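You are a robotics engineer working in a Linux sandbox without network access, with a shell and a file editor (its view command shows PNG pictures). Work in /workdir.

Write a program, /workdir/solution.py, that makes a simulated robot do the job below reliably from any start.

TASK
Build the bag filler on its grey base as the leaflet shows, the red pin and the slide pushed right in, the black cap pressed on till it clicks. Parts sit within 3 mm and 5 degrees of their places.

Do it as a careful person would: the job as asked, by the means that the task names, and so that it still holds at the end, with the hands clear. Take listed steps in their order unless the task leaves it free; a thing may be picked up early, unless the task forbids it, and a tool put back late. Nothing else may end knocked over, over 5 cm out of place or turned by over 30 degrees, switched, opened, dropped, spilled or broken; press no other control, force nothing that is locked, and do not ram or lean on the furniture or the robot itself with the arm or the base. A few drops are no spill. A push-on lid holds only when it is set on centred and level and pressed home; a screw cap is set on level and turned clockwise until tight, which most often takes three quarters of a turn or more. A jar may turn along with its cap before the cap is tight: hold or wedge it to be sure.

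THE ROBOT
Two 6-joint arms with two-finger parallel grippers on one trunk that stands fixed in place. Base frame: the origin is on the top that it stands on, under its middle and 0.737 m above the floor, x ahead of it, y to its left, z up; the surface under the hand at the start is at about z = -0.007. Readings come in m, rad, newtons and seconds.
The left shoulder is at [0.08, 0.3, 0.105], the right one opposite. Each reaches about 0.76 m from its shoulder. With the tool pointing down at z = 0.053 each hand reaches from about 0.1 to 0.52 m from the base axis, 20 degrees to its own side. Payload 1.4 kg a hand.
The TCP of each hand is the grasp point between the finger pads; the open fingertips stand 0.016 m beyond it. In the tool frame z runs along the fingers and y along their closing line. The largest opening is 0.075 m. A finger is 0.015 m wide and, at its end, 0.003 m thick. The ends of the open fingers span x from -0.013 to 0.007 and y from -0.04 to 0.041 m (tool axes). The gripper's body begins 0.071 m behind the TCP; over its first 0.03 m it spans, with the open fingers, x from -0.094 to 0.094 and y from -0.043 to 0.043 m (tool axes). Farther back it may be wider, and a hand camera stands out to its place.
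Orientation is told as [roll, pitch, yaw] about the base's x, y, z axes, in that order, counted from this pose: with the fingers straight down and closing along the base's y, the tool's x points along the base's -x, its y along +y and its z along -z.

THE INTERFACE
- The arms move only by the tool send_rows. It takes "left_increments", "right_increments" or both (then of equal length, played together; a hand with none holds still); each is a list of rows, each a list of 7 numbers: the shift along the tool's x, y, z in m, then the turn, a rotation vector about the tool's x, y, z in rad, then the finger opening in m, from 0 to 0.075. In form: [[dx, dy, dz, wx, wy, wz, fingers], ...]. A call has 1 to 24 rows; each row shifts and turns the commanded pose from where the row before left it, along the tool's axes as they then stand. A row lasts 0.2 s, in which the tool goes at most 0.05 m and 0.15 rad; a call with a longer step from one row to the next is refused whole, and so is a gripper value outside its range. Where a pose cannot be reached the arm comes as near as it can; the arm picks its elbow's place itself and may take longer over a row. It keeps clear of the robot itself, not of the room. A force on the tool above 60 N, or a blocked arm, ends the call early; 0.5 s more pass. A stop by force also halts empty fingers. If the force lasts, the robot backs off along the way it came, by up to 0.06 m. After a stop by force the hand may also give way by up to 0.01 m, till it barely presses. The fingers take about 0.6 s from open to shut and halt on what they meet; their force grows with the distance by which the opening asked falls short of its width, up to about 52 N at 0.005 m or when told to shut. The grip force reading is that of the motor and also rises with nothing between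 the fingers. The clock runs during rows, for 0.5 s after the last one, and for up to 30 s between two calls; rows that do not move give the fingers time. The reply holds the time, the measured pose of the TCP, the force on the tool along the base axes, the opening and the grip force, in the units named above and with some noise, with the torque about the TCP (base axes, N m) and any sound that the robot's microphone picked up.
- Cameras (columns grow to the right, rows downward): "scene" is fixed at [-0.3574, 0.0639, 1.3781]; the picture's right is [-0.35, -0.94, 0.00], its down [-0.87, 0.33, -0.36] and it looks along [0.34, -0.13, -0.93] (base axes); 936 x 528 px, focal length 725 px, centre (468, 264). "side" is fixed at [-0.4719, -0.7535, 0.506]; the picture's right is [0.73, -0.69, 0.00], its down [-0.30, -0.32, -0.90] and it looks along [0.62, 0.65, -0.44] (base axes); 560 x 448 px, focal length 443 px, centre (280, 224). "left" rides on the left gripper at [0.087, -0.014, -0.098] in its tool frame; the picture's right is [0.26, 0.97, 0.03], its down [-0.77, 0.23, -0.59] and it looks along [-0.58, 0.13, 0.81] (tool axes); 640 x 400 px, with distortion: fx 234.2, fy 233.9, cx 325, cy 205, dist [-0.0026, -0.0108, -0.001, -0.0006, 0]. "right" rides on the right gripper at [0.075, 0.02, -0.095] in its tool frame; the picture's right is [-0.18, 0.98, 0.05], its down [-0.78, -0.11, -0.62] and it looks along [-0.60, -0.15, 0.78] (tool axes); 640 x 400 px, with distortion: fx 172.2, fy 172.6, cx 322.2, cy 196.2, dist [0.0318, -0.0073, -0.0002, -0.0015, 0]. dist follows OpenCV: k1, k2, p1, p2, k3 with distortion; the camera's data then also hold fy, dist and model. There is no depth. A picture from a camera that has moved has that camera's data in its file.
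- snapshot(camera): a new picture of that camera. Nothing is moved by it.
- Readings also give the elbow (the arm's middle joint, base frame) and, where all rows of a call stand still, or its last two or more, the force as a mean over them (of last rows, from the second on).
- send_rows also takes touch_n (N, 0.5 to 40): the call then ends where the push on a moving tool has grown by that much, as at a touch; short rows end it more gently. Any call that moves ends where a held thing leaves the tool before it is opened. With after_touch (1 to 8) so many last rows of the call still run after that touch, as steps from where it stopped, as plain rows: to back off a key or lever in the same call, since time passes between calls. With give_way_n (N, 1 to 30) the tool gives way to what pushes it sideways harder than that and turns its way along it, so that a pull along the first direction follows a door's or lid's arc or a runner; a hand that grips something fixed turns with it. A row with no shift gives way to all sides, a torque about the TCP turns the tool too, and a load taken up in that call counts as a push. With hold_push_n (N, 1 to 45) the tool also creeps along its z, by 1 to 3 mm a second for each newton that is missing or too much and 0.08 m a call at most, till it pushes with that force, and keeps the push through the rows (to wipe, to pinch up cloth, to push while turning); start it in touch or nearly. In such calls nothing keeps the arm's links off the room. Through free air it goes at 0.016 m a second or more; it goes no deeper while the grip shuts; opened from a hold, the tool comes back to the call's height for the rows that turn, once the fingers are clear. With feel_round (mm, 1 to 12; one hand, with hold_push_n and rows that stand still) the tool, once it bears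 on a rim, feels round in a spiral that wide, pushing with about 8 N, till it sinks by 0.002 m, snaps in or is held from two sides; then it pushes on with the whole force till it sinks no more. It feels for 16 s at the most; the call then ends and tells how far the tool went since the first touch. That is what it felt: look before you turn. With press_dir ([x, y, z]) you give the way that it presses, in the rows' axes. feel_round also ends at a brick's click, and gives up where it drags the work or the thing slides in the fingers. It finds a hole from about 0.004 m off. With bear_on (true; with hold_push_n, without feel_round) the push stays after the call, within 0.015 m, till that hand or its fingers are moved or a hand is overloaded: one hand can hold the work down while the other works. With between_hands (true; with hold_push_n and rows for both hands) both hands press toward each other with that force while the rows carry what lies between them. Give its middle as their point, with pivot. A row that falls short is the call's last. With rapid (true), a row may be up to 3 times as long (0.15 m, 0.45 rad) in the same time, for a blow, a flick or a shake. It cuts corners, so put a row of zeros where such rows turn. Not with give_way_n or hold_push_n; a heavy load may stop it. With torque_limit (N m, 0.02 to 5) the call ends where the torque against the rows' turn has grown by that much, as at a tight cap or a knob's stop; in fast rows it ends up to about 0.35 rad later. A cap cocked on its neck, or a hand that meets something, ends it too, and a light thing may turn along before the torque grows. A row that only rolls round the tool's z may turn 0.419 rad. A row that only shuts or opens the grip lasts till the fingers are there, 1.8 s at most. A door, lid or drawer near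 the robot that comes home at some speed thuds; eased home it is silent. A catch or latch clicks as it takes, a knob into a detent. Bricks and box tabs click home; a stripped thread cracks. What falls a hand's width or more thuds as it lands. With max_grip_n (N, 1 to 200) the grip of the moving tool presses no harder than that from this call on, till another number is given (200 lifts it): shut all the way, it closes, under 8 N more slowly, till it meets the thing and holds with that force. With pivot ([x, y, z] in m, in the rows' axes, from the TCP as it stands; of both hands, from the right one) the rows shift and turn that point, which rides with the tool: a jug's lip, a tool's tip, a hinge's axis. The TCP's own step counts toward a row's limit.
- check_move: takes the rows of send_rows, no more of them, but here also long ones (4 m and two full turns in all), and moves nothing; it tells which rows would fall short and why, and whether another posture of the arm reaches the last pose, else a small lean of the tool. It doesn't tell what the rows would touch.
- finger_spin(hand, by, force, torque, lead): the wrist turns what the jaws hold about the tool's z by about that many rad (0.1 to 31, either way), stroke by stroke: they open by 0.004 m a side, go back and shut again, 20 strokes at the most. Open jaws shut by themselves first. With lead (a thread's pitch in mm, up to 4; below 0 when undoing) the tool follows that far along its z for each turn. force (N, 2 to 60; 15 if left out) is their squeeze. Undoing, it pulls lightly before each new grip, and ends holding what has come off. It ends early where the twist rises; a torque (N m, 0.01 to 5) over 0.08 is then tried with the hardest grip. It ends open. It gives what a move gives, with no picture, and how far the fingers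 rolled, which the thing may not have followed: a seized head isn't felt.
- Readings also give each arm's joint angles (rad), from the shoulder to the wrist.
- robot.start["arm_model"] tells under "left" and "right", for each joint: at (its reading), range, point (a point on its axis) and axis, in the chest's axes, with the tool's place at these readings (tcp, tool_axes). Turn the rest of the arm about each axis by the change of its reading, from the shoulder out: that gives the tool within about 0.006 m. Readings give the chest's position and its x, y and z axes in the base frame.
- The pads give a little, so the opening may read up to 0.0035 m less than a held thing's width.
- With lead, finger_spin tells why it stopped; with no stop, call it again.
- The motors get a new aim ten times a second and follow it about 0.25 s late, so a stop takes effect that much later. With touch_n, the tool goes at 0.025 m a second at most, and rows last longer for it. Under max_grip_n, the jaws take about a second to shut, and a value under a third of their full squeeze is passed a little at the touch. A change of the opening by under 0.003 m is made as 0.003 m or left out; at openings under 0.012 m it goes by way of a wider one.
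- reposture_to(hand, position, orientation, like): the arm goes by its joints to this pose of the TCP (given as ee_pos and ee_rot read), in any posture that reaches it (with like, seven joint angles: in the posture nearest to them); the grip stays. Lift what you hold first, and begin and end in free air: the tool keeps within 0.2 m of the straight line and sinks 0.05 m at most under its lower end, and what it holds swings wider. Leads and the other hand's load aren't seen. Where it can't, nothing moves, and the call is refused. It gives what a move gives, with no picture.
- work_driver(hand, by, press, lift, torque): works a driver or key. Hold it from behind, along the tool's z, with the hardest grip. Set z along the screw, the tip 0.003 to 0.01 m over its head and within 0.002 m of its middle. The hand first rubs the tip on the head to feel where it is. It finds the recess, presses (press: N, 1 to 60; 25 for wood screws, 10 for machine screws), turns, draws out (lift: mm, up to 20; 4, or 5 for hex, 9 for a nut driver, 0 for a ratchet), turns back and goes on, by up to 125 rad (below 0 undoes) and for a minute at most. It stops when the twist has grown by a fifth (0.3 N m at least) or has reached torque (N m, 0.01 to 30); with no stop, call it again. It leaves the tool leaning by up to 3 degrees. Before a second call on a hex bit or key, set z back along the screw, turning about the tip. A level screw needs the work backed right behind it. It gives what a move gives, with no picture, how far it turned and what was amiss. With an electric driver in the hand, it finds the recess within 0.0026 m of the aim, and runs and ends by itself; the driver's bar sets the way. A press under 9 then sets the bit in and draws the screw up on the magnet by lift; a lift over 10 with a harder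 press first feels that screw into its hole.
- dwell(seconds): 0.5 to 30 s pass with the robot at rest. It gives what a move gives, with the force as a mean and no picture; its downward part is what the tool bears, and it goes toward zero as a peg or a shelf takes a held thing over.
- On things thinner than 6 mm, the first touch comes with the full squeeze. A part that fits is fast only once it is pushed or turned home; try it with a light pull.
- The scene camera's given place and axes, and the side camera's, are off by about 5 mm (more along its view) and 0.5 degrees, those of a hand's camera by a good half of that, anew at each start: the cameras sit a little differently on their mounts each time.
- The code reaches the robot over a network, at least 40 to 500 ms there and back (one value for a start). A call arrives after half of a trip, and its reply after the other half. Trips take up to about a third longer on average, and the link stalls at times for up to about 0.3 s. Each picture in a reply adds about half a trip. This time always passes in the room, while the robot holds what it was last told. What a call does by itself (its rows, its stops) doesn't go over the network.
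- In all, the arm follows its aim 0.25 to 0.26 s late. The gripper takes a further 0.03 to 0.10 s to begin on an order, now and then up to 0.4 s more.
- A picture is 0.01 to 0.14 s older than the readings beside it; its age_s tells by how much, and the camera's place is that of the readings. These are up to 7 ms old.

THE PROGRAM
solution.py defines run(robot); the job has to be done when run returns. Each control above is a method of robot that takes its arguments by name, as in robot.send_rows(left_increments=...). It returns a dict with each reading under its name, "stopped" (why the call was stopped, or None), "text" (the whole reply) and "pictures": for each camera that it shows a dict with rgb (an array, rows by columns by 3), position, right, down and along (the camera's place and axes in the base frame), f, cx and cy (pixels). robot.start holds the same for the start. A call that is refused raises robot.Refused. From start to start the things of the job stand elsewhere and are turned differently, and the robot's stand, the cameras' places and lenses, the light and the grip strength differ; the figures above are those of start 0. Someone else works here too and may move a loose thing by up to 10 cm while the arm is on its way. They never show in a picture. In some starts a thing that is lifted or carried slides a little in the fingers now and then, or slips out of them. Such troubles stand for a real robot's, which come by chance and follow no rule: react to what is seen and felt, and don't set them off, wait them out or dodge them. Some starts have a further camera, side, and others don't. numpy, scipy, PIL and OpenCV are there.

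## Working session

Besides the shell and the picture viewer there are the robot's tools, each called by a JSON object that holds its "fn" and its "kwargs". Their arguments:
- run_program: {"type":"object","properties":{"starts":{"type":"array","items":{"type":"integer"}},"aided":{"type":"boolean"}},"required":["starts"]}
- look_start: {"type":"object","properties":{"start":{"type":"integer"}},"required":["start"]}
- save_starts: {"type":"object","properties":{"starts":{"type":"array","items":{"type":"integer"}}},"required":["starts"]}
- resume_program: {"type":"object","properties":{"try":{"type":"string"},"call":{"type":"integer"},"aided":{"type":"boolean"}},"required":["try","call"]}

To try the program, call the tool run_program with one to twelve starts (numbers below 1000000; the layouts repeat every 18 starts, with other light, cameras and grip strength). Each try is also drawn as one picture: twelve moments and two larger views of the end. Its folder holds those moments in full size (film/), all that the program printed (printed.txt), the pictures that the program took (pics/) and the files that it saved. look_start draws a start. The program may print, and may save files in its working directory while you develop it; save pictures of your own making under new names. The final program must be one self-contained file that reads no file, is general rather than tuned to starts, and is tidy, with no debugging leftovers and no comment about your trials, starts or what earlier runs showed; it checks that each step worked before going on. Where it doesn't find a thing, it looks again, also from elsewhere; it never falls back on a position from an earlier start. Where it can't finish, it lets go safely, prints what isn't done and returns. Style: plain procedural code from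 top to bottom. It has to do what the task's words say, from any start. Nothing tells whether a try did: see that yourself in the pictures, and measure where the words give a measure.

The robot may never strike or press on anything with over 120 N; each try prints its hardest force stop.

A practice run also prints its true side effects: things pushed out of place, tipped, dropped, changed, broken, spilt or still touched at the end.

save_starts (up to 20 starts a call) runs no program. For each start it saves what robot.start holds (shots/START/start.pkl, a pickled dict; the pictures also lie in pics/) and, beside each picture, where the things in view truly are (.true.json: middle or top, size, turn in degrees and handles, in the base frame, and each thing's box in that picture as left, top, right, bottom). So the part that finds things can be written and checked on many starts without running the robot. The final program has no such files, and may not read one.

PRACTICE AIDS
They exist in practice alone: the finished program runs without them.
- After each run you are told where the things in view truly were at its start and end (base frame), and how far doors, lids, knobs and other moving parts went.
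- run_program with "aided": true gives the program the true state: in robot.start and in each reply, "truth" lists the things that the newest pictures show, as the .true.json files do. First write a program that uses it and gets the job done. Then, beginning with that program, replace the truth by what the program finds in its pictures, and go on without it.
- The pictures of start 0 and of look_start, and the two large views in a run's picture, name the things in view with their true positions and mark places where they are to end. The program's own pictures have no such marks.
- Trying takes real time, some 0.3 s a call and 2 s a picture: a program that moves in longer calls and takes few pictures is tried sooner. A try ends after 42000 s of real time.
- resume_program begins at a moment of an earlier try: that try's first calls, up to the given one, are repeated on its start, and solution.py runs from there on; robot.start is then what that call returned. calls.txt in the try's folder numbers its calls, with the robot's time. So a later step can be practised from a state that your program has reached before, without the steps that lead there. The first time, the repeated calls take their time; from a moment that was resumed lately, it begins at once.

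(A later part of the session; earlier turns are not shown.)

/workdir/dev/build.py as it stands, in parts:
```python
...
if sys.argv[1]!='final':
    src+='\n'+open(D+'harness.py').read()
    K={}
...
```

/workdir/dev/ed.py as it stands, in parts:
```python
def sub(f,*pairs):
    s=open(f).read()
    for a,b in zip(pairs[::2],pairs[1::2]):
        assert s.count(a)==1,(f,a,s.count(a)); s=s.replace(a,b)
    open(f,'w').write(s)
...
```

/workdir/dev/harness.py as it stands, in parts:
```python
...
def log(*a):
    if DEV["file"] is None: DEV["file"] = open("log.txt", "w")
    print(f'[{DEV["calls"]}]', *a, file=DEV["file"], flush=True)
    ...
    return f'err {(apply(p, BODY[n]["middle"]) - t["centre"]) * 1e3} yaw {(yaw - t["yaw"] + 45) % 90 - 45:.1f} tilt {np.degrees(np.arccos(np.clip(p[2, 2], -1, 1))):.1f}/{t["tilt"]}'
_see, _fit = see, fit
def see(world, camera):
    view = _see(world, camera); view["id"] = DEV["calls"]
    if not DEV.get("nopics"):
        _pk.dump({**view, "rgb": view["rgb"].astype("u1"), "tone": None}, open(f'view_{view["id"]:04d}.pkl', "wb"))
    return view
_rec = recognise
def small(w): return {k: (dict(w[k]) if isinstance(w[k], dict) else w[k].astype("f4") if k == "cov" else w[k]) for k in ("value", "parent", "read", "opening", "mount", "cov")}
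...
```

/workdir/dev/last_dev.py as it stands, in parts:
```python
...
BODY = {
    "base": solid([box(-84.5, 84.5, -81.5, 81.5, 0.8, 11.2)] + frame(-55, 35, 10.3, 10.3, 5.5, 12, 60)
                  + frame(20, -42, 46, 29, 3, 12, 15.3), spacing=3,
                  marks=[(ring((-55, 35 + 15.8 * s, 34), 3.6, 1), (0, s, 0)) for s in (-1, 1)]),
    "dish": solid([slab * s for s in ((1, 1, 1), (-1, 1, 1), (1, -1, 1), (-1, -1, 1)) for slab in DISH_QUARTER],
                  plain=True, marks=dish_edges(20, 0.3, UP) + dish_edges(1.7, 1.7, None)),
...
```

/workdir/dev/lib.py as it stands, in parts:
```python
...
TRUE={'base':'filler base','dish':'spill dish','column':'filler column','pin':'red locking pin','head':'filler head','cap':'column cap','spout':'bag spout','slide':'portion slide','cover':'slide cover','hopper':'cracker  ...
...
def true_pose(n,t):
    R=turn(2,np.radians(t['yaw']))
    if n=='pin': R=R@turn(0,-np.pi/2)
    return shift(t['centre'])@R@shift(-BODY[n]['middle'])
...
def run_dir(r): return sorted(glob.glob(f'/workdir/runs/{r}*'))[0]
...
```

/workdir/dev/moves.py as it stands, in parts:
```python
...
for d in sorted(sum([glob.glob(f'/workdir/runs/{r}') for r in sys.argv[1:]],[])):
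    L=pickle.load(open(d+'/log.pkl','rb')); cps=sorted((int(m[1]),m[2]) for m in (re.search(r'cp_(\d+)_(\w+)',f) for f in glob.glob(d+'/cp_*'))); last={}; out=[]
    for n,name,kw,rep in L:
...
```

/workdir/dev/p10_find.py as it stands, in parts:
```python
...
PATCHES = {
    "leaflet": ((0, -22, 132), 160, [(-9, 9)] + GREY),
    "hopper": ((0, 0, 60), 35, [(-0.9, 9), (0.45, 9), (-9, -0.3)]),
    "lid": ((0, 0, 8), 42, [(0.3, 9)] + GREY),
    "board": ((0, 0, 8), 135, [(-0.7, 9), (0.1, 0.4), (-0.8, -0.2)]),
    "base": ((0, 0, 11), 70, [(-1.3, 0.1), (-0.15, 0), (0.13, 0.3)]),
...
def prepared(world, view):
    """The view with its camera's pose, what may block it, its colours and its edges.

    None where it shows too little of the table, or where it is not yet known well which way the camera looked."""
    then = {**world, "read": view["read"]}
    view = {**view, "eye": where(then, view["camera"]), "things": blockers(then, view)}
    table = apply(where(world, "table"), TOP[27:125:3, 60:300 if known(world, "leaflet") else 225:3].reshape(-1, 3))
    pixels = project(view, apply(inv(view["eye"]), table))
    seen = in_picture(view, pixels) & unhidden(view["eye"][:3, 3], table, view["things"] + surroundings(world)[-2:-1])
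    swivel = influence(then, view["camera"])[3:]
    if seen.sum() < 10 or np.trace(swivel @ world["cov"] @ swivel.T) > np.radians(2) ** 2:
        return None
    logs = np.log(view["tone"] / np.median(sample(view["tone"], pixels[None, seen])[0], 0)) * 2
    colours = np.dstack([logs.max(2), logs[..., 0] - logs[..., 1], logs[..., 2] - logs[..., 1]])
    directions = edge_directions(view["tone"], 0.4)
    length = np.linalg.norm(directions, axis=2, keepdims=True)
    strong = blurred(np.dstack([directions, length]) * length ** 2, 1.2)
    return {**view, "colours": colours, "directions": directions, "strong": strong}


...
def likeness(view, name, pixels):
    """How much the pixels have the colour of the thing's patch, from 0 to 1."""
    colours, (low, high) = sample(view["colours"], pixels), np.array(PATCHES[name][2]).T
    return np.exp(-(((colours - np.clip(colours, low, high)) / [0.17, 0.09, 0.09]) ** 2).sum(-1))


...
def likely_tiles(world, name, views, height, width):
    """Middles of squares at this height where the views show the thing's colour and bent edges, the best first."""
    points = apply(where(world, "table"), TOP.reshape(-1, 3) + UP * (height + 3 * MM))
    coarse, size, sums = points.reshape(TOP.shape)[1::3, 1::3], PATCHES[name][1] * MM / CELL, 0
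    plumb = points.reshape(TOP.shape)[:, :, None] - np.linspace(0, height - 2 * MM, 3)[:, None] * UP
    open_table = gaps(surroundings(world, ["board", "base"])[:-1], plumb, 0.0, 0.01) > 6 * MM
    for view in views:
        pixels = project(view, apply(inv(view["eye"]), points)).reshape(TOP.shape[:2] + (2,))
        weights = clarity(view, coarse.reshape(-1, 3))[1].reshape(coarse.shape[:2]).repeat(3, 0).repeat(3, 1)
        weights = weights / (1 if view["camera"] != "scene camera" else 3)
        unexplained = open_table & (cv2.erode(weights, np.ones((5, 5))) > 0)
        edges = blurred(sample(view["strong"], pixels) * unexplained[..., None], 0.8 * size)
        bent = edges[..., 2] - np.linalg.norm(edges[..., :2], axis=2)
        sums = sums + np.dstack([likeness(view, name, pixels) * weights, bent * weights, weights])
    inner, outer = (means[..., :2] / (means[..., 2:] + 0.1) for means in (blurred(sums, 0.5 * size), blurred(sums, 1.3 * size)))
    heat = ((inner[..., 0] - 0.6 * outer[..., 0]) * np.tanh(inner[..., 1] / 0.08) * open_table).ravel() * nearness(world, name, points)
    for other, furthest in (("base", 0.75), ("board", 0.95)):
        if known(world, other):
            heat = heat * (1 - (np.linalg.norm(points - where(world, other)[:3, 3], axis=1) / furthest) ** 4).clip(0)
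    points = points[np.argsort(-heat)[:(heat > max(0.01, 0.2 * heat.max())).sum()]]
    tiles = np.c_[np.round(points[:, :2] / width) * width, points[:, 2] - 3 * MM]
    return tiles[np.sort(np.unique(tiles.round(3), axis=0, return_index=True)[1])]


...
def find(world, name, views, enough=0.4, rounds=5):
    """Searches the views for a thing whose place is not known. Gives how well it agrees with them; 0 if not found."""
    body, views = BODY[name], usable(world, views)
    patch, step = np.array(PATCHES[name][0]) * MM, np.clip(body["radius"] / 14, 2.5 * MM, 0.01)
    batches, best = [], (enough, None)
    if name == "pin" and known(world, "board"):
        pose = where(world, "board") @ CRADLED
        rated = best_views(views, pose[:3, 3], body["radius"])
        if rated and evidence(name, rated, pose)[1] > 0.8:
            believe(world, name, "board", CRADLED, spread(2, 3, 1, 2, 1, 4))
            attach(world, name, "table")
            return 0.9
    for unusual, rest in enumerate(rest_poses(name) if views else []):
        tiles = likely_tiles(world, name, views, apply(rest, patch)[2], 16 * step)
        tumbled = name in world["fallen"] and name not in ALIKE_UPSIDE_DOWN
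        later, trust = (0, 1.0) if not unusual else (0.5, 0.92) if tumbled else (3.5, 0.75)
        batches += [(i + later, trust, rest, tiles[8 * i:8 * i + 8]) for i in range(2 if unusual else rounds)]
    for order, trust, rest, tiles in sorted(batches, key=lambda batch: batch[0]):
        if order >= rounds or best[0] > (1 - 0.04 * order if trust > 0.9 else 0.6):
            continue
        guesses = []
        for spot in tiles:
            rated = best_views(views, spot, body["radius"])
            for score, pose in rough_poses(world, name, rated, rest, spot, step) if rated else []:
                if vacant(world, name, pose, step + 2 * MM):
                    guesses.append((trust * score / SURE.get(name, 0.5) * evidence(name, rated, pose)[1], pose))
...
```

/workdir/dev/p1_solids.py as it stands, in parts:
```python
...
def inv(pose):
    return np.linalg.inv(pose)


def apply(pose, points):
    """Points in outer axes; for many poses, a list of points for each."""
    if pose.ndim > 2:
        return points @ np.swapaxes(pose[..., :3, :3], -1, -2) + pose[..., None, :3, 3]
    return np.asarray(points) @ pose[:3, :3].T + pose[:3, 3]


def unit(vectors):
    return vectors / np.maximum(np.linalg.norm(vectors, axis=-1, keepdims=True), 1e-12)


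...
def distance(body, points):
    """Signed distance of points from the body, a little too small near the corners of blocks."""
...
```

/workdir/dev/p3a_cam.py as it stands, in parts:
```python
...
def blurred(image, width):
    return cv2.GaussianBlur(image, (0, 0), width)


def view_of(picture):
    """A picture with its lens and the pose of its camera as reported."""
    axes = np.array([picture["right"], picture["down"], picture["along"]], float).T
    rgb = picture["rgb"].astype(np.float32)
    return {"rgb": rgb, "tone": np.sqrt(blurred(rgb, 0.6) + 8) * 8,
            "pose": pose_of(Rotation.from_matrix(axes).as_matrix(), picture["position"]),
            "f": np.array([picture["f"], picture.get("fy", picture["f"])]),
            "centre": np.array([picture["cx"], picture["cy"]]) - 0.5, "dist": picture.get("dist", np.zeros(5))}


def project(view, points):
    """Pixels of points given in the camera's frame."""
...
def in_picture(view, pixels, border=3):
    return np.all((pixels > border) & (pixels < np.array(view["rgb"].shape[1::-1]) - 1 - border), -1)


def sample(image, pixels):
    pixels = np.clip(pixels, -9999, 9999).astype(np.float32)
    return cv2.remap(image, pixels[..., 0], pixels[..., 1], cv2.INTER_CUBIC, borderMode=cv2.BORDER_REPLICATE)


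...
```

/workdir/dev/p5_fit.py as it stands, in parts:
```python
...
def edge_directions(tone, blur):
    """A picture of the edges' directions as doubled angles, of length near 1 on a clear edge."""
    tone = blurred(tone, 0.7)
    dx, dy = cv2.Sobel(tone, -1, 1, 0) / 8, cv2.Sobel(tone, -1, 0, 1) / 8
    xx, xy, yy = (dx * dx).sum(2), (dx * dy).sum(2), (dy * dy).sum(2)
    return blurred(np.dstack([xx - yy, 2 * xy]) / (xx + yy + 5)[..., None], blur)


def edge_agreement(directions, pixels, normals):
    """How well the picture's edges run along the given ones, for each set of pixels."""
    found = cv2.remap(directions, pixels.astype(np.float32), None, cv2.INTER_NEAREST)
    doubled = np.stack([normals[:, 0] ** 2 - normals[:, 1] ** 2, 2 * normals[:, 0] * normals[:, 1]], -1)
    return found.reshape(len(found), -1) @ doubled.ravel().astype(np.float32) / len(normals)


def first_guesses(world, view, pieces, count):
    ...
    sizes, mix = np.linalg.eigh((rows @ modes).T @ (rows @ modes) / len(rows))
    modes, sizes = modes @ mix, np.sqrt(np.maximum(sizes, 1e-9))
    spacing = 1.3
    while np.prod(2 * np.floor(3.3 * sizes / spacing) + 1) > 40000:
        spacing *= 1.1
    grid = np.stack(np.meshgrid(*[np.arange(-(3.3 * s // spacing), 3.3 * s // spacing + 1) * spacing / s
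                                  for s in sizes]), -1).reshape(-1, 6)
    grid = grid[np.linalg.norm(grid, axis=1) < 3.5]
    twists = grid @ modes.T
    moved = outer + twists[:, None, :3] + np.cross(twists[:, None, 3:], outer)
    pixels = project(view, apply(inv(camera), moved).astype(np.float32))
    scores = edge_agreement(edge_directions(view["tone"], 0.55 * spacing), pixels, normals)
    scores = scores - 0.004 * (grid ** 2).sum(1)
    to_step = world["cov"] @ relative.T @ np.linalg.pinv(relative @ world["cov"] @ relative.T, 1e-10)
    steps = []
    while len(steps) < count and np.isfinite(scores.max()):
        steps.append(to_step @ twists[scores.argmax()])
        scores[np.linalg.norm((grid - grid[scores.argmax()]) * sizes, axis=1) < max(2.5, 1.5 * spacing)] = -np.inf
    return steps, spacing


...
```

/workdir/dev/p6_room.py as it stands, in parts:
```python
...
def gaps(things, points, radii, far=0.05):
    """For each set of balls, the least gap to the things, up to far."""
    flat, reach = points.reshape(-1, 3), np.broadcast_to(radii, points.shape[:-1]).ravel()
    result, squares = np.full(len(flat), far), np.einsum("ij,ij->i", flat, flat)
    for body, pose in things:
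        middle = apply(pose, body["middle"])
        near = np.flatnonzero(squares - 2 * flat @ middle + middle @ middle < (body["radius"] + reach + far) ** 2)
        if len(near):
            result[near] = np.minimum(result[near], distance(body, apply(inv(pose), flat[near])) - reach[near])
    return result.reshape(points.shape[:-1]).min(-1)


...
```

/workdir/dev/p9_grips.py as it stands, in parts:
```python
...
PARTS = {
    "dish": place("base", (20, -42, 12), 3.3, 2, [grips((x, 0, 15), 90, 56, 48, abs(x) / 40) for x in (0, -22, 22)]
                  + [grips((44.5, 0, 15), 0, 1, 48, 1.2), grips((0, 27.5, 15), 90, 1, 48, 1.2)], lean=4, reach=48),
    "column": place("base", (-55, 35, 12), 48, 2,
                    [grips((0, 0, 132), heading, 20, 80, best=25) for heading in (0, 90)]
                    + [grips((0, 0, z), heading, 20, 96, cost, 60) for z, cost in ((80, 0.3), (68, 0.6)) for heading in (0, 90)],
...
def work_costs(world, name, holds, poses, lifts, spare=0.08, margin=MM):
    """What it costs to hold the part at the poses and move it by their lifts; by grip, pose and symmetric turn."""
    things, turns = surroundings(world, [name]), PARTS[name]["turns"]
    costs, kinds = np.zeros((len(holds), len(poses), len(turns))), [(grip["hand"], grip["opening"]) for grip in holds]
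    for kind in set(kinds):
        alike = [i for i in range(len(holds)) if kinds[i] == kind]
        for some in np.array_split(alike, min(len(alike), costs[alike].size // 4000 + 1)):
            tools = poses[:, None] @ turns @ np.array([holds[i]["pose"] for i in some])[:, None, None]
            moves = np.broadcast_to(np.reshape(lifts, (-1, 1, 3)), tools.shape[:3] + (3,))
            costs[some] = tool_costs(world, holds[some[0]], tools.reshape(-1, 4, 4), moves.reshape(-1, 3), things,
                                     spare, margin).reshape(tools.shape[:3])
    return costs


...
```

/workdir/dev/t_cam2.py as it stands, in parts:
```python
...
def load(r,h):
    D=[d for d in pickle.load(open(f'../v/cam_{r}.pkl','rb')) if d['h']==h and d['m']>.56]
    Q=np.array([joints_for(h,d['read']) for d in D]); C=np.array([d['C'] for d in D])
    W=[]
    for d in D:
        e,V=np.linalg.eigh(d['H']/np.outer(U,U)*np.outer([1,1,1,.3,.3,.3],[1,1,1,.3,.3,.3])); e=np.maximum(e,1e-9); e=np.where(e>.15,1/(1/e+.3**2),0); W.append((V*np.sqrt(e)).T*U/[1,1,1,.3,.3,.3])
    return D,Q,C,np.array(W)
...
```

```bash
cd /workdir/dev; export OMP_NUM_THREADS=1 OPENBLAS_NUM_THREADS=1; python3 - <<'E'
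from ed import *
sub('p3a_cam.py','''    rgb = picture["rgb"].astype(np.float32)
    return {"rgb": rgb, "tone": np.sqrt(blurred(rgb, 0.6) + 8) * 8,
''','''    return {"tone": np.sqrt(blurred(picture["rgb"].astype(np.float32), 0.6) + 8) * 8,
''','view["rgb"].shape','view["tone"].shape')
sub('harness.py','_see, _fit = see, fit\n','_see, _fit, _view_of = see, fit, view_of\ndef view_of(p): return {**_view_of(p), "rgb": p["rgb"]}\n',
'''"wb"))
    return view''','''"wb"))
    del view["rgb"]
    return view''')
sub('p5_fit.py','''    twists = grid @ modes.T
    moved = outer + twists[:, None, :3] + np.cross(twists[:, None, 3:], outer)
    pixels = project(view, apply(inv(camera), moved).astype(np.float32))
    scores = edge_agreement(edge_directions(view["tone"], 0.55 * spacing), pixels, normals)
    scores = scores - 0.004 * (grid ** 2).sum(1)
''','''    twists, directions, scores = grid @ modes.T, edge_directions(view["tone"], 0.55 * spacing), -0.004 * (grid ** 2).sum(1)
    for some in batches(len(grid), 500):
        moved = outer + twists[some, None, :3] + np.cross(twists[some, None, 3:], outer)
        scores[some] += edge_agreement(directions, project(view, apply(inv(camera), moved).astype(np.float32)), normals)
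''')
sub('p6_room.py','''    flat, reach = points.reshape(-1, 3), np.broadcast_to(radii, points.shape[:-1]).ravel()
    result, squares = np.full(len(flat), far), np.einsum("ij,ij->i", flat, flat)
    for body, pose in things:
        middle = apply(pose, body["middle"])
        near = np.flatnonzero(squares - 2 * flat @ middle + middle @ middle < (body["radius"] + reach + far) ** 2)
        if len(near):
            result[near] = np.minimum(result[near], distance(body, apply(inv(pose), flat[near])) - reach[near])
''','''    flat, reach = points.reshape(-1, 3), np.broadcast_to(radii, points.shape[:-1]).ravel()
    result, squares = np.full(len(flat), far), np.einsum("ij,ij->i", flat, flat)
    for body, pose in things:
        middle = apply(pose, body["middle"])
        near = np.flatnonzero(squares - 2 * flat @ middle + middle @ middle < (body["radius"] + reach + far) ** 2)
        for some in (near[batch] for batch in batches(len(near), 20000)):
            result[some] = np.minimum(result[some], distance(body, apply(inv(pose), flat[some])) - reach[some])
''')
sub('p9_grips.py','costs[alike].size // 4000','costs[alike].size // 1500')
sub('p10_find.py','''    logs = np.log(view["tone"] / np.median(sample(view["tone"], pixels[None, seen])[0], 0)) * 2
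    colours = np.dstack([logs.max(2), logs[..., 0] - logs[..., 1], logs[..., 2] - logs[..., 1]])
    directions = edge_directions(view["tone"], 0.4)
    length = np.linalg.norm(directions, axis=2, keepdims=True)
    strong = blurred(np.dstack([directions, length]) * length ** 2, 1.2)
    return {**view, "colours": colours, "directions": directions, "strong": strong}
''','''    return {**view, "table tone": np.median(sample(view["tone"], pixels[None, seen])[0], 0),
            "directions": edge_directions(view["tone"], 0.4)}
''',"what may block it, its colours and its edges.","what may block it, the table's colour and its edges.",
'''    colours, (low, high) = sample(view["colours"], pixels), np.array(PATCHES[name][2]).T
''','''    logs = 2 * np.log(np.maximum(sample(view["tone"], pixels), 1) / view["table tone"])
    colours = np.dstack([logs.max(2), logs[..., 0] - logs[..., 1], logs[..., 2] - logs[..., 1]])
    low, high = np.array(PATCHES[name][2]).T
''',
'''        edges = blurred(sample(view["strong"], pixels) * unexplained[..., None], 0.8 * size)
''','''        length = np.hypot(*cv2.split(view["directions"]))[..., None]
        strong = blurred(np.dstack([view["directions"], length]) * length ** 2, 1.2)
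        edges = blurred(sample(strong, pixels) * unexplained[..., None], 0.8 * size)
''','    batches, best = [], (enough, None)','    searches, best = [], (enough, None)','        batches += [','        searches += [','sorted(batches, key=lambda batch: batch[0])','sorted(searches, key=lambda search: search[0])')
sub('p1_solids.py','def unit(','''def batches(count, size):
    return [slice(first, first + size) for first in range(0, count, size)]


def unit(''')
E
python3 t_mem.py; sed -i 's/^    L=pickle.load/    if not os.path.exists(d+"\/log.pkl"): continue\n    L=pickle.load/; 1i import os' moves.py; python3 moves.py '036*' | cut -c1-400; for s in 48 49 50 51 52 53 54 60; do grep -E "slipped|won't|NOT still|unsteady|not brought|no press|no push|FAILED|out of reach|stopped" ../runs/036_start$s/log.txt | cut -c1-70 | tr '\n' ';'; echo; done
```

```text
import 100
slide 1.2973053857116983 [ 0.02  0.14  0.01  0.02  0.01 -0.  ]
dish 1.2616821498769253 [-0.1  -0.05 -0.07 -0.02  0.01 -0.01]
cap 1.0040881497288827 [-0.1   0.13 -0.04 -0.04  0.01 -0.02]
base 1.1924637508359217 [ 0.68 -0.13 -0.08 -0.11 -0.2  -0.24]
find 284
plan 315 {'usable': (68, 2.5), 'likely_tiles': (26, 8.5), 'rough_poses': (14, 15.3), 'first_guesses': (32, 0.3), 'tool_costs': (24, 27.3), 'plan_press': (30, 3.0), 'free_spots': (72, 2.3), 'viewpoint': (10, 0.6)}
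036_start48 120-124(pin) board [3,-1,0,0]
036_start49 
036_start50 
036_start51 33-35(survey) base [-51,20,0,1]; 124-128(pin) head [0,1,53,0]; 128-130(pin) head [167,149,16,87]; 130-132(pin) head [-4,-4,-50,0]; 132-139(pin) head [6,6,-30,1]; 152-157(pin) board [2,15,0,4]
036_start52 216-221(pin) head [9,5,0,0]; 216-221(pin) board [9,3,0,1]
036_start53 33-35(survey) base [-52,10,0,0]; 193-195(pin) base [4,-4,0,-2]; 195-200(pin) base [-7,-4,0,3]
036_start54 64-71(dish) leaflet [9,-1,0,-1]; 81-88(dish) cover [0,-3,0,-1]; 239-245(pin) head [-1,-3,0,1]; 239-245(pin) cap [0,-5,0,1]; 239-245(pin) board [0,-4,0,0]; 562-573(lid) cover [2,-3,0,0]
036_start60 
[472] NOT still pin [1.2 -1.9 0.9 1.1 0.0 -0.9] 1.1683711667048713;

[186] not brought;


[199]     send_rows {} left hand out of reach, approached as far as th;[218] NOT still dish [0.2 -3.9 -2.0 -0.8 0.9 -0.9] 1.4558684711641672;
[102] grip won't do False;[351]  unsteady [-1.3 0.5 23.4 0.1 -1.1 0.2];
```

```bash
cd /workdir/dev; cat judge.py | cut -c1-260; awk -F'[][]' '$2>=556 && $2<=580' ../runs/036_start54/log.txt | cut -c1-150
```

```text
"""judge.py 'NNN*': last true poses of the parts against their places, in the base's frame"""
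from lib import *
N={v:k for k,v in TRUE.items()}
def goal(n): return np.eye(4) if n=='base' else goal(PARTS[n]['parent'])@PARTS[n]['pose']
for d in sorted(sum([glob.glob(f'/workdir/runs/{r}') for r in sys.argv[1:]],[])):
    if not os.path.exists(d+'/log.pkl'): print(d,'no log'); continue
    L=pickle.load(open(d+'/log.pkl','rb')); last={}
    for n,name,kw,rep in L:
        if name!='snapshot' or not rep.get('truth'): continue
        ts=rep['truth']['things'] if isinstance(rep['truth'],dict) else rep['truth']; T={N[t['name']]:t for t in ts if t['name'] in N}
        if 'base' not in T: continue
        B=true_pose('base',T['base'])
        for k,t in T.items():
            if k in PARTS: last[k]=np.r_[(apply(inv(B),t['centre'])-apply(goal(k),BODY[k]['middle']))*1e3,((t['yaw']-T['base']['yaw']+90)%180-90)*(len(PARTS[k]['turns'])<4),t['tilt']*(k!='pin')]
    last={k:v-np.r_[last.get(PARTS[k]['parent'],v*0)[:3],0,0] for k,v in last.items()}
    if 'pin' in last: last['pin'][1]+=1.1
    bad=[k for k in PARTS if k not in last or np.linalg.norm(last[k][:3])>2.9 or np.abs(last[k][3:]).max()>4]
    print(d.split('/')[-1],len(L),'calls','OK' if not bad else 'BAD',' '.join(f"{k[:3]}{np.linalg.norm(last[k][:3]):.1f}" for k in PARTS if k not in bad),*[f'{k}{last[k].round().astype(int).tolist() if k in last else None}' for k in bad[:3]])
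[557]  see r557 lid 73 72 71 37 moved [-0.4 -0.3 0.1 -0.2 0.3 0.0] err [1.9 -1.9 0.5] yaw 30.5 tilt 5.3/6
[560]  see r560 base+++++++++ 72 72 72 moved [0.2 0.0 0.1 0.0 0.0 0.0] err [3.3 0.5 -0.3] yaw -0.3 tilt 0.3/0
[562]  see l562 base+++++++++ 73 73 73 moved [-0.1 0.2 -0.0 -0.0 0.0 0.0] err [3.2 0.7 -0.3] yaw -0.3 tilt 0.3/0
[562]  see l562,r560 lid 72/75 71/75 59/58 47/32 moved [0.1 0.1 -0.2 0.2 -0.5 0.0] err [2.1 -0.5 0.4] yaw 30.7 tilt 1.3/2
[564]  hover [1.2 -1.9 12.3 -1.7 -1.5 -0.1]
[565]  touch [0.8 -1.3 2.8 -1.6 -1.8 0.1]
[566]  drag  [-2.4 0.9 0.3 -1.2 -1.3 0.1]
[567]  erect [-0.6 -0.1 -0.3 -0.4 -0.3 0.2]
[568]  push  [0.3 -1.4 0.2 -0.5 -0.5 0.0] [-0.1, 2.0, 3.0]
[569]  relax [0.1 -1.6 0.0 -0.6 -0.5 -0.0]
[573]  clings? [25.6 21.3] 75.79363620530287
[575]  see l574 base+++++++++ 74 74 74 moved [-0.0 0.6 -0.0 -0.0 0.0 0.0] err [3.3 1.4 -0.4] yaw -0.2 tilt 0.3/0
[575]  see r575 base+++++++++ 74 74 74 moved [0.5 -0.2 0.0 -0.0 0.0 0.1] err [3.8 1.2 -0.3] yaw -0.1 tilt 0.3/0
[575]  see l574,r575 lid 73/74 72/74 72/72 moved [-0.8 -0.3 -0.8 -0.6 0.3 -0.0] err [2.0 0.2 0.3] yaw 30.5 tilt 1.0/2
[575] let go True [0.9 -1.1 0.1 -0.7 -0.5 0.1] 0.3656031984481135
[575] let go True [0.9 -1.1 0.1 -0.7 -0.5 0.1] 0.3656031984481135
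[578]  see r578 base++++++++++ 72 71 72 moved [-1.0 -1.1 -0.0 -0.0 0.0 -0.2] err [2.7 0.2 -0.4] yaw -0.4 tilt 0.3/0
[578]  see r578 pin 70 68 69 moved [-0.0 -0.1 -0.0 0.0 0.0 -0.1] err [2.6 -0.8 -1.1] yaw 11.1 tilt 90.2/93
[578] still pin [-1.1 -1.6 -0.5 -0.3 -0.0 -0.5] 0.9759524835004952
[580]  see l580 base++++++++++ 73 73 71 moved [-0.0 0.2 -0.1 -0.0 0.0 -0.0] err [2.7 0.4 -0.5] yaw -0.4 tilt 0.3/0
[580]  see l580 slide 83 82 43 moved [-0.0 0.0 0.0 0.0 0.0 -0.0] err [2.0 -0.6 -0.5] yaw -0.4 tilt 1.3/2
[580] still slide [0.2 0.0 0.0 0.3 0.0 -0.2] 0.0943761620607759
```

View /workdir/runs/036_start54/film.png

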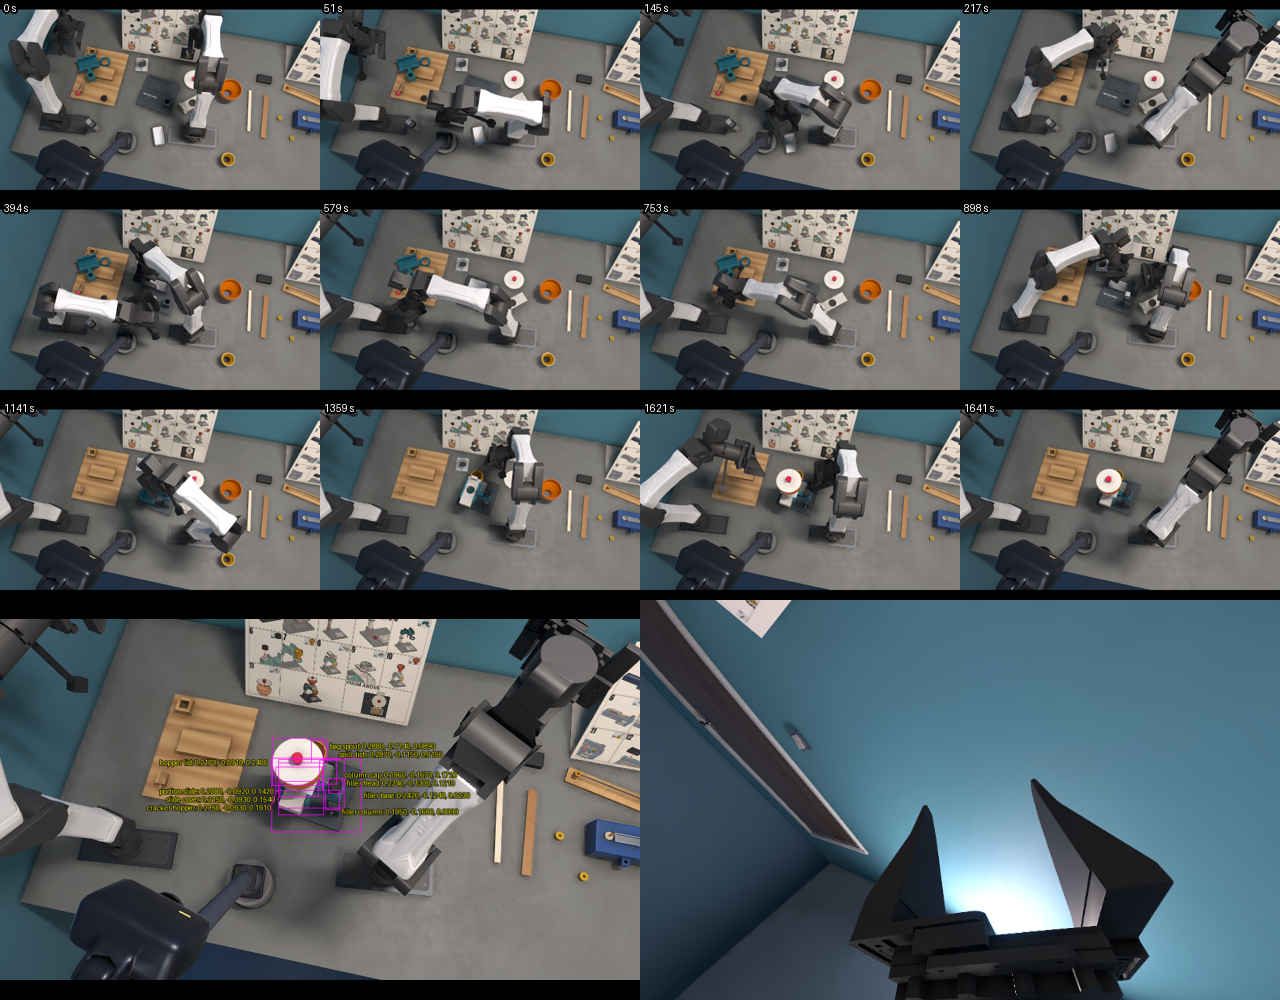

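```bash
cd /workdir/dev; cat > t.py <<'E'
from lib import *
N={v:k for k,v in TRUE.items()}
def goal(n): return np.eye(4) if n=='base' else goal(PARTS[n]['parent'])@PARTS[n]['pose']
A={n:[] for n in PARTS}
for d in sorted(sum([glob.glob(f'/workdir/runs/{r}') for r in ('026*','028*','030*','036*')],[])):
    if not os.path.exists(d+'/log.pkl') or 'is built' not in open(d+'/printed.txt').read(): continue
    L=pickle.load(open(d+'/log.pkl','rb')); last={}
    for n,name,kw,rep in L:
        if name!='snapshot' or not rep.get('truth'): continue
        ts=rep['truth']['things'] if isinstance(rep['truth'],dict) else rep['truth']; T={N[t['name']]:t for t in ts if t['name'] in N}
        if 'base' not in T: continue
        B=true_pose('base',T['base'])
        for k,t in T.items():
            if k in PARTS: last[k]=np.r_[(apply(inv(B),t['centre'])-apply(goal(k),BODY[k]['middle']))*1e3,((t['yaw']-T['base']['yaw']+90)%180-90)*(len(PARTS[k]['turns'])<4),t['tilt']-90*(k=='pin')]
    for k in last: A[k].append(last[k])
np.set_printoptions(precision=1)
for k in A:
    a=np.array(A[k]); p=PARTS[k]['parent']; b=a-(np.array(A[p]) if p in A else 0)
    print(f'{k:7}',len(a),'base: mean',a.mean(0),'sd',a.std(0),'max',np.linalg.norm(a[:,:3],axis=1).max().round(1),'| parent mean',b.mean(0)[:3],'sd',b.std(0)[:3])
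E
python3 t.py
```

```text
dish    25 base: mean [ 0.1 -0.2  0.5  0.2  0. ] sd [0.8 0.8 0.  0.5 0. ] max 2.0 | parent mean [ 0.1 -0.2  0.5] sd [0.8 0.8 0. ]
column  25 base: mean [ 0.5 -0.1  0.4  0.   1. ] sd [0.5 0.5 0.  0.2 0. ] max 1.5 | parent mean [ 0.5 -0.1  0.4] sd [0.5 0.5 0. ]
pin     25 base: mean [ 0.1 -1.4 -0.   0.   2.9] sd [0.7 0.6 0.5 0.  0.6] max 3.1 | parent mean [ 0.1 -1.4 -0. ] sd [0.7 0.6 0.5]
head    25 base: mean [ 0.8 -0.   0.1  0.   1.2] sd [0.4 0.4 0.4 0.2 0.4] max 1.8 | parent mean [ 0.3  0.1 -0.3] sd [0.5 0.6 0.4]
cap     25 base: mean [ 1.4 -0.3  2.4  0.   1. ] sd [0.5 0.6 0.  0.  0. ] max 3.4 | parent mean [ 0.9 -0.2  2. ] sd [0.3 0.3 0. ]
spout   25 base: mean [-0.   0.1  0.2  0.   1.2] sd [0.6 0.7 0.5 0.  0.4] max 1.8 | parent mean [-0.8  0.1  0. ] sd [0.6 0.6 0.2]
slide   25 base: mean [ 1.1 -0.5 -0.3 -0.2  1.2] sd [0.7 0.5 0.4 0.4 0.4] max 2.7 | parent mean [ 0.4 -0.5 -0.4] sd [0.6 0.4 0.5]
cover   25 base: mean [ 1.2 -0.4 -0.7 -0.1  1.2] sd [0.8 0.7 0.4 0.4 0.4] max 3.6 | parent mean [ 0.4 -0.4 -0.8] sd [0.7 0.6 0.5]
hopper  25 base: mean [ 2.6 -0.5  0.2  0.   1.2] sd [1.1 1.1 0.4 0.  0.4] max 4.5 | parent mean [ 1.4 -0.1  0.9] sd [0.7 0.7 0. ]
lid     25 base: mean [ 3.6 -0.5 -0.5  0.   1.2] sd [1.3 1.3 0.4 0.  0.4] max 6.6 | parent mean [ 1.1  0.  -0.7] sd [0.6 0.7 0. ]
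```

```bash
cd /workdir/dev; python3 - <<'E'
from lib import *
for r,a,b,ns in (('036_start51',148,158,('board','pin')),('036_start52',213,222,('board','pin')),('036_start53',190,201,('base','pin'))):
    print(r,[l.strip()[:110] for l in open(run_dir(r)+'/log.txt') if re.match(r'\[\d+\] pin (left|right)',l)])
    for k,name,kw,rep in pickle.load(open(run_dir(r)+'/log.pkl','rb')):
        if a<=k<=b and name=='send_rows':
            h='left' if 'left_increments' in kw else 'right'
            T={t['name']:t for t in (rep['truth']['things'] if isinstance(rep['truth'],dict) else rep['truth'])}
            print(k,h[0],len(kw[h+'_increments']),np.array(rep[h+'_ee_pos'])*1e3,rep[h+'_opening'],rep[h+'_wrist_force'],[(np.array(T[TRUE[n]]['centre'])*1e3).astype(int).tolist() if TRUE[n] in T else None for n in ns])
E
```

```text
036_start51 ['[145] pin left cost 9.7 spots 1 [3.0 0.0 11.4] [0.0 1.0 -0.1] [-1.0 -0.0 -0.0]', '[171] pin left cost 2.9 spots 0 [4.6 0.0 7.1] [-0.0 0.8 0.6] [-1.0 -0.0 -0.0]']
148 l 13 [161.8 292.4  64.6] 0.0287 [1.5, -1.9, -0.5] [[279, 293, 10], [165, 334, 19]]
149 l 9 [157.4 294.5  62.1] 0.0287 [-0.7, 0.3, -0.2] [[279, 293, 10], [165, 334, 19]]
151 l 10 [154.6 310.8  42.3] 0.0287 [-1.3, -0.1, -0.4] [[279, 293, 10], [165, 334, 19]]
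153 l 10 [145.8 324.5  26.9] 0.0287 [1.8, -0.8, -0.6] [[278, 295, 10], [164, 336, 19]]
154 l 9 [147.7 324.5  26.9] 0.0287 [0.2, -0.4, 1.3] [[278, 296, 10], [164, 337, 19]]
155 l 1 [146.2 326.   28.6] 0.0168 [1.1, 0.2, 0.5] [[279, 308, 10], [162, 341, 19]]
156 l 12 [147.7 325.9  76.2] 0.0172 [0.6, -0.7, -0.1] [[281, 308, 10], [164, 340, 66]]
158 l 18 [413.3 167.1  94. ] 0.0172 [-3.7, 1.8, -0.9] [[281, 308, 10], [415, 150, 78]]
036_start52 ['[193] pin left cost 1.2 spots 0 [4.6 0.0 4.1] [-0.0 0.8 0.6] [-1.0 -0.0 -0.0]', '[210] pin left cost 3.3 spots 0 [5.1 0.0 7.8] [-0.0 0.8 0.5] [-1.0 -0.0 -0.0]']
213 l 9 [269.4 411.8  65.4] 0.0282 [1.4, -0.3, 1.2] [[409, 355, 11], [316, 432, 20]]
215 l 10 [281.6 421.9  47.7] 0.0282 [0.4, 0.1, 0.3] [[409, 355, 11], [316, 432, 20]]
217 l 10 [297.3 430.9  33.1] 0.0282 [-0.1, -0.9, -0.2] [[410, 355, 11], [316, 432, 20]]
218 l 9 [295.9 431.7  32.9] 0.0282 [-1.5, -1.9, 0.0] [[410, 355, 11], [316, 432, 20]]
219 l 1 [297.6 434.   36.3] 0.017 [0.4, -0.8, 0.9] [[419, 357, 11], [320, 436, 23]]
220 l 13 [296.4 433.7  85.3] 0.0167 [0.0, 0.8, -0.4] [[419, 357, 11], [317, 437, 71]]
222 l 15 [288.5 181.4  77.6] 0.0163 [-0.7, 0.5, 1.8] [[419, 357, 11], [313, 171, 64]]
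036_start53 ['[166] pin left cost 5.0 spots 0 [2.9 0.0 10.2] [-0.0 1.0 0.3] [-1.0 -0.0 -0.0]']
190 l 12 [252.6 291.4  29.5] 0.017 [0.8, -0.7, -3.2] [[268, 242, 24], [275, 297, 27]]
192 l 12 [253.7 291.2  28.1] 0.017 [-1.2, 1.0, -3.5] [[268, 242, 24], [276, 297, 27]]
194 l 12 [260.9 286.5  27.7] 0.017 [-3.1, -0.2, -4.2] [[272, 238, 24], [283, 293, 27]]
196 l 6 [254.1 284.5  24.8] 0.0165 [2.7, 2.5, 1.1] [[268, 235, 24], [278, 290, 26]]
197 l 2 [248.8 283.4  25.3] 0.0165 [4.7, 2.0, 4.2] [[265, 234, 24], [273, 289, 27]]
198 l 1 [249.  287.9  29.4] 0.0273 [0.6, 0.6, 4.8] [[265, 234, 24], [273, 292, 26]]
199 l 14 [225.9 272.4  39.2] 0.0275 [0.4, -0.3, -0.3] [[265, 234, 24], [273, 292, 26]]
```

```bash
cd /workdir/dev; cat build.py; cat order.txt; wc -l p*.py; grep -n "log(\|off_goal\|\bU\b" p*.py | cut -c1-200
```

```text
"""build.py MAIN [start=N] [resume=path] -> /workdir/solution.py ; MAIN 'final' gives the clean file"""
import sys,pickle,zlib,base64,json,glob,re
os_=dict(a.split('=') for a in sys.argv[2:]); D='/workdir/dev/'
src=''.join(open(D+f+'.py').read() for f in open(D+'order.txt').read().split()).rstrip()+'\n'
if sys.argv[1]!='final':
    src+='\n'+open(D+'harness.py').read()
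    K={}
    if 'start' in os_:
        sys.path.insert(0,D); import lib
        for k in lib.STARTS:
            if k%18==int(os_['start'])%18: K={**lib.truth(k),**K}
        K.update(lib.truth(int(os_['start'])))
    src+=f'KNOWN={K!r}\nDROPS={os_.get("drops","")!r}\n'
    if 'resume' in os_:
        f=glob.glob(os_['resume'])[0]; n=int(re.search(r'cp_(\d+)',f).group(1)); print('resume call',n,f)
        src+=f"RESUME=({n},{base64.b64encode(zlib.compress(open(f,'rb').read()))!r})\n"
    else: src+='RESUME=None\n'
    src+=open(D+sys.argv[1]+'.py').read()
compile(src,'solution.py','exec'); open('/workdir/solution.py','w').write(src)
p0_head p1_solids p2_parts p3_arm p3a_cam p4_world p5_fit p6_room p7_move p8_look p9_grips p10_find p10b_survey p11_steps p12_main
    13 p0_head.py
   223 p10_find.py
   134 p10b_survey.py
   378 p11_steps.py
    96 p12_main.py
   197 p1_solids.py
    82 p2_parts.py
    67 p3_arm.py
    49 p3a_cam.py
   187 p4_world.py
   151 p5_fit.py
   150 p6_room.py
   178 p7_move.py
    90 p8_look.py
   220 p9_grips.py
    13 path.py
  2228 total
p10_find.py:58:    logs = 2 * np.log(np.maximum(sample(view["tone"], pixels), 1) / view["table tone"])
p10b_survey.py:125:                inner, outer = (np.log(sample(view["tone"], project(view, apply(inv(camera) @ face, points * MM))).mean(2))
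p11_steps.py:49:    log(" clings?", np.array(matches) * 100, fit(world, view, shapes_of([name]))[0] * 100)
p11_steps.py:186:        log(" unsteady", off_goal(world, name))
p11_steps.py:188:    log(" hover", off_goal(world, name))
p11_steps.py:191:    log(" touch", off_goal(world, name))
p11_steps.py:195:        log(" drag ", off_goal(world, name))
p11_steps.py:198:        log(" erect", off_goal(world, name))
p11_steps.py:205:        log(" push ", off_goal(world, name), world["reply"][hand + "_wrist_force"])
p11_steps.py:210:    log(" relax", off_goal(world, name))
p11_steps.py:220:            log("grip won't do", entry is None)
p11_steps.py:225:            log("not brought")
p11_steps.py:232:    log("set down")
p11_steps.py:314:        log("no press")
p11_steps.py:322:        log("press unsteady")
p11_steps.py:325:    log(" press", hand, plan["cost"], direction @ axes, between(end, where(world, hand)) * U)
p11_steps.py:328:        log("   ", before, between(end, where(world, hand)) * U, world["reply"][hand + "_wrist_force"])
p11_steps.py:331:    log("   ", before, between(end, where(world, hand)) * U, world["reply"][hand + "_wrist_force"])
p11_steps.py:349:            log("no push", aside, plan["cost"])
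p11_steps.py:354:        log("pressed", off_goal(world, name), misfit(world, name))
p11_steps.py:368:        log("let go", seen, off_goal(world, name), misfit(world, name))
p12_main.py:25:    log(moved, plan["hand"], f'cost {plan["cost"]:.1f}', "spots", len(plan["spots"]), inv(plan["grip"]["pose"])[:3, 3] * 1e3, plan["grip"]["pose"][:3, 2], plan["grip"]["pose"][:3, 1])
p12_main.py:34:        log(trouble)
p12_main.py:70:            log("still", name, off_goal(world, name), misfit(world, name))
p12_main.py:72:        log("NOT still", name, off_goal(world, name), misfit(world, name))
p8_look.py:62:    costs = (8 * (1 - (-rays @ unit(np.array(sides, float)).T).max(1)) + 3 * np.abs(np.log(spans / far))
path.py:9:    print(n,h,'end miss',between(P[-1],reads_at(r,n)[0][h])*U); print('   z',T[:,2,3]*1e3); print('   away',np.linalg.norm(T[:,:3,3]-T[0,:3,3],axis=1)*1e3)
```

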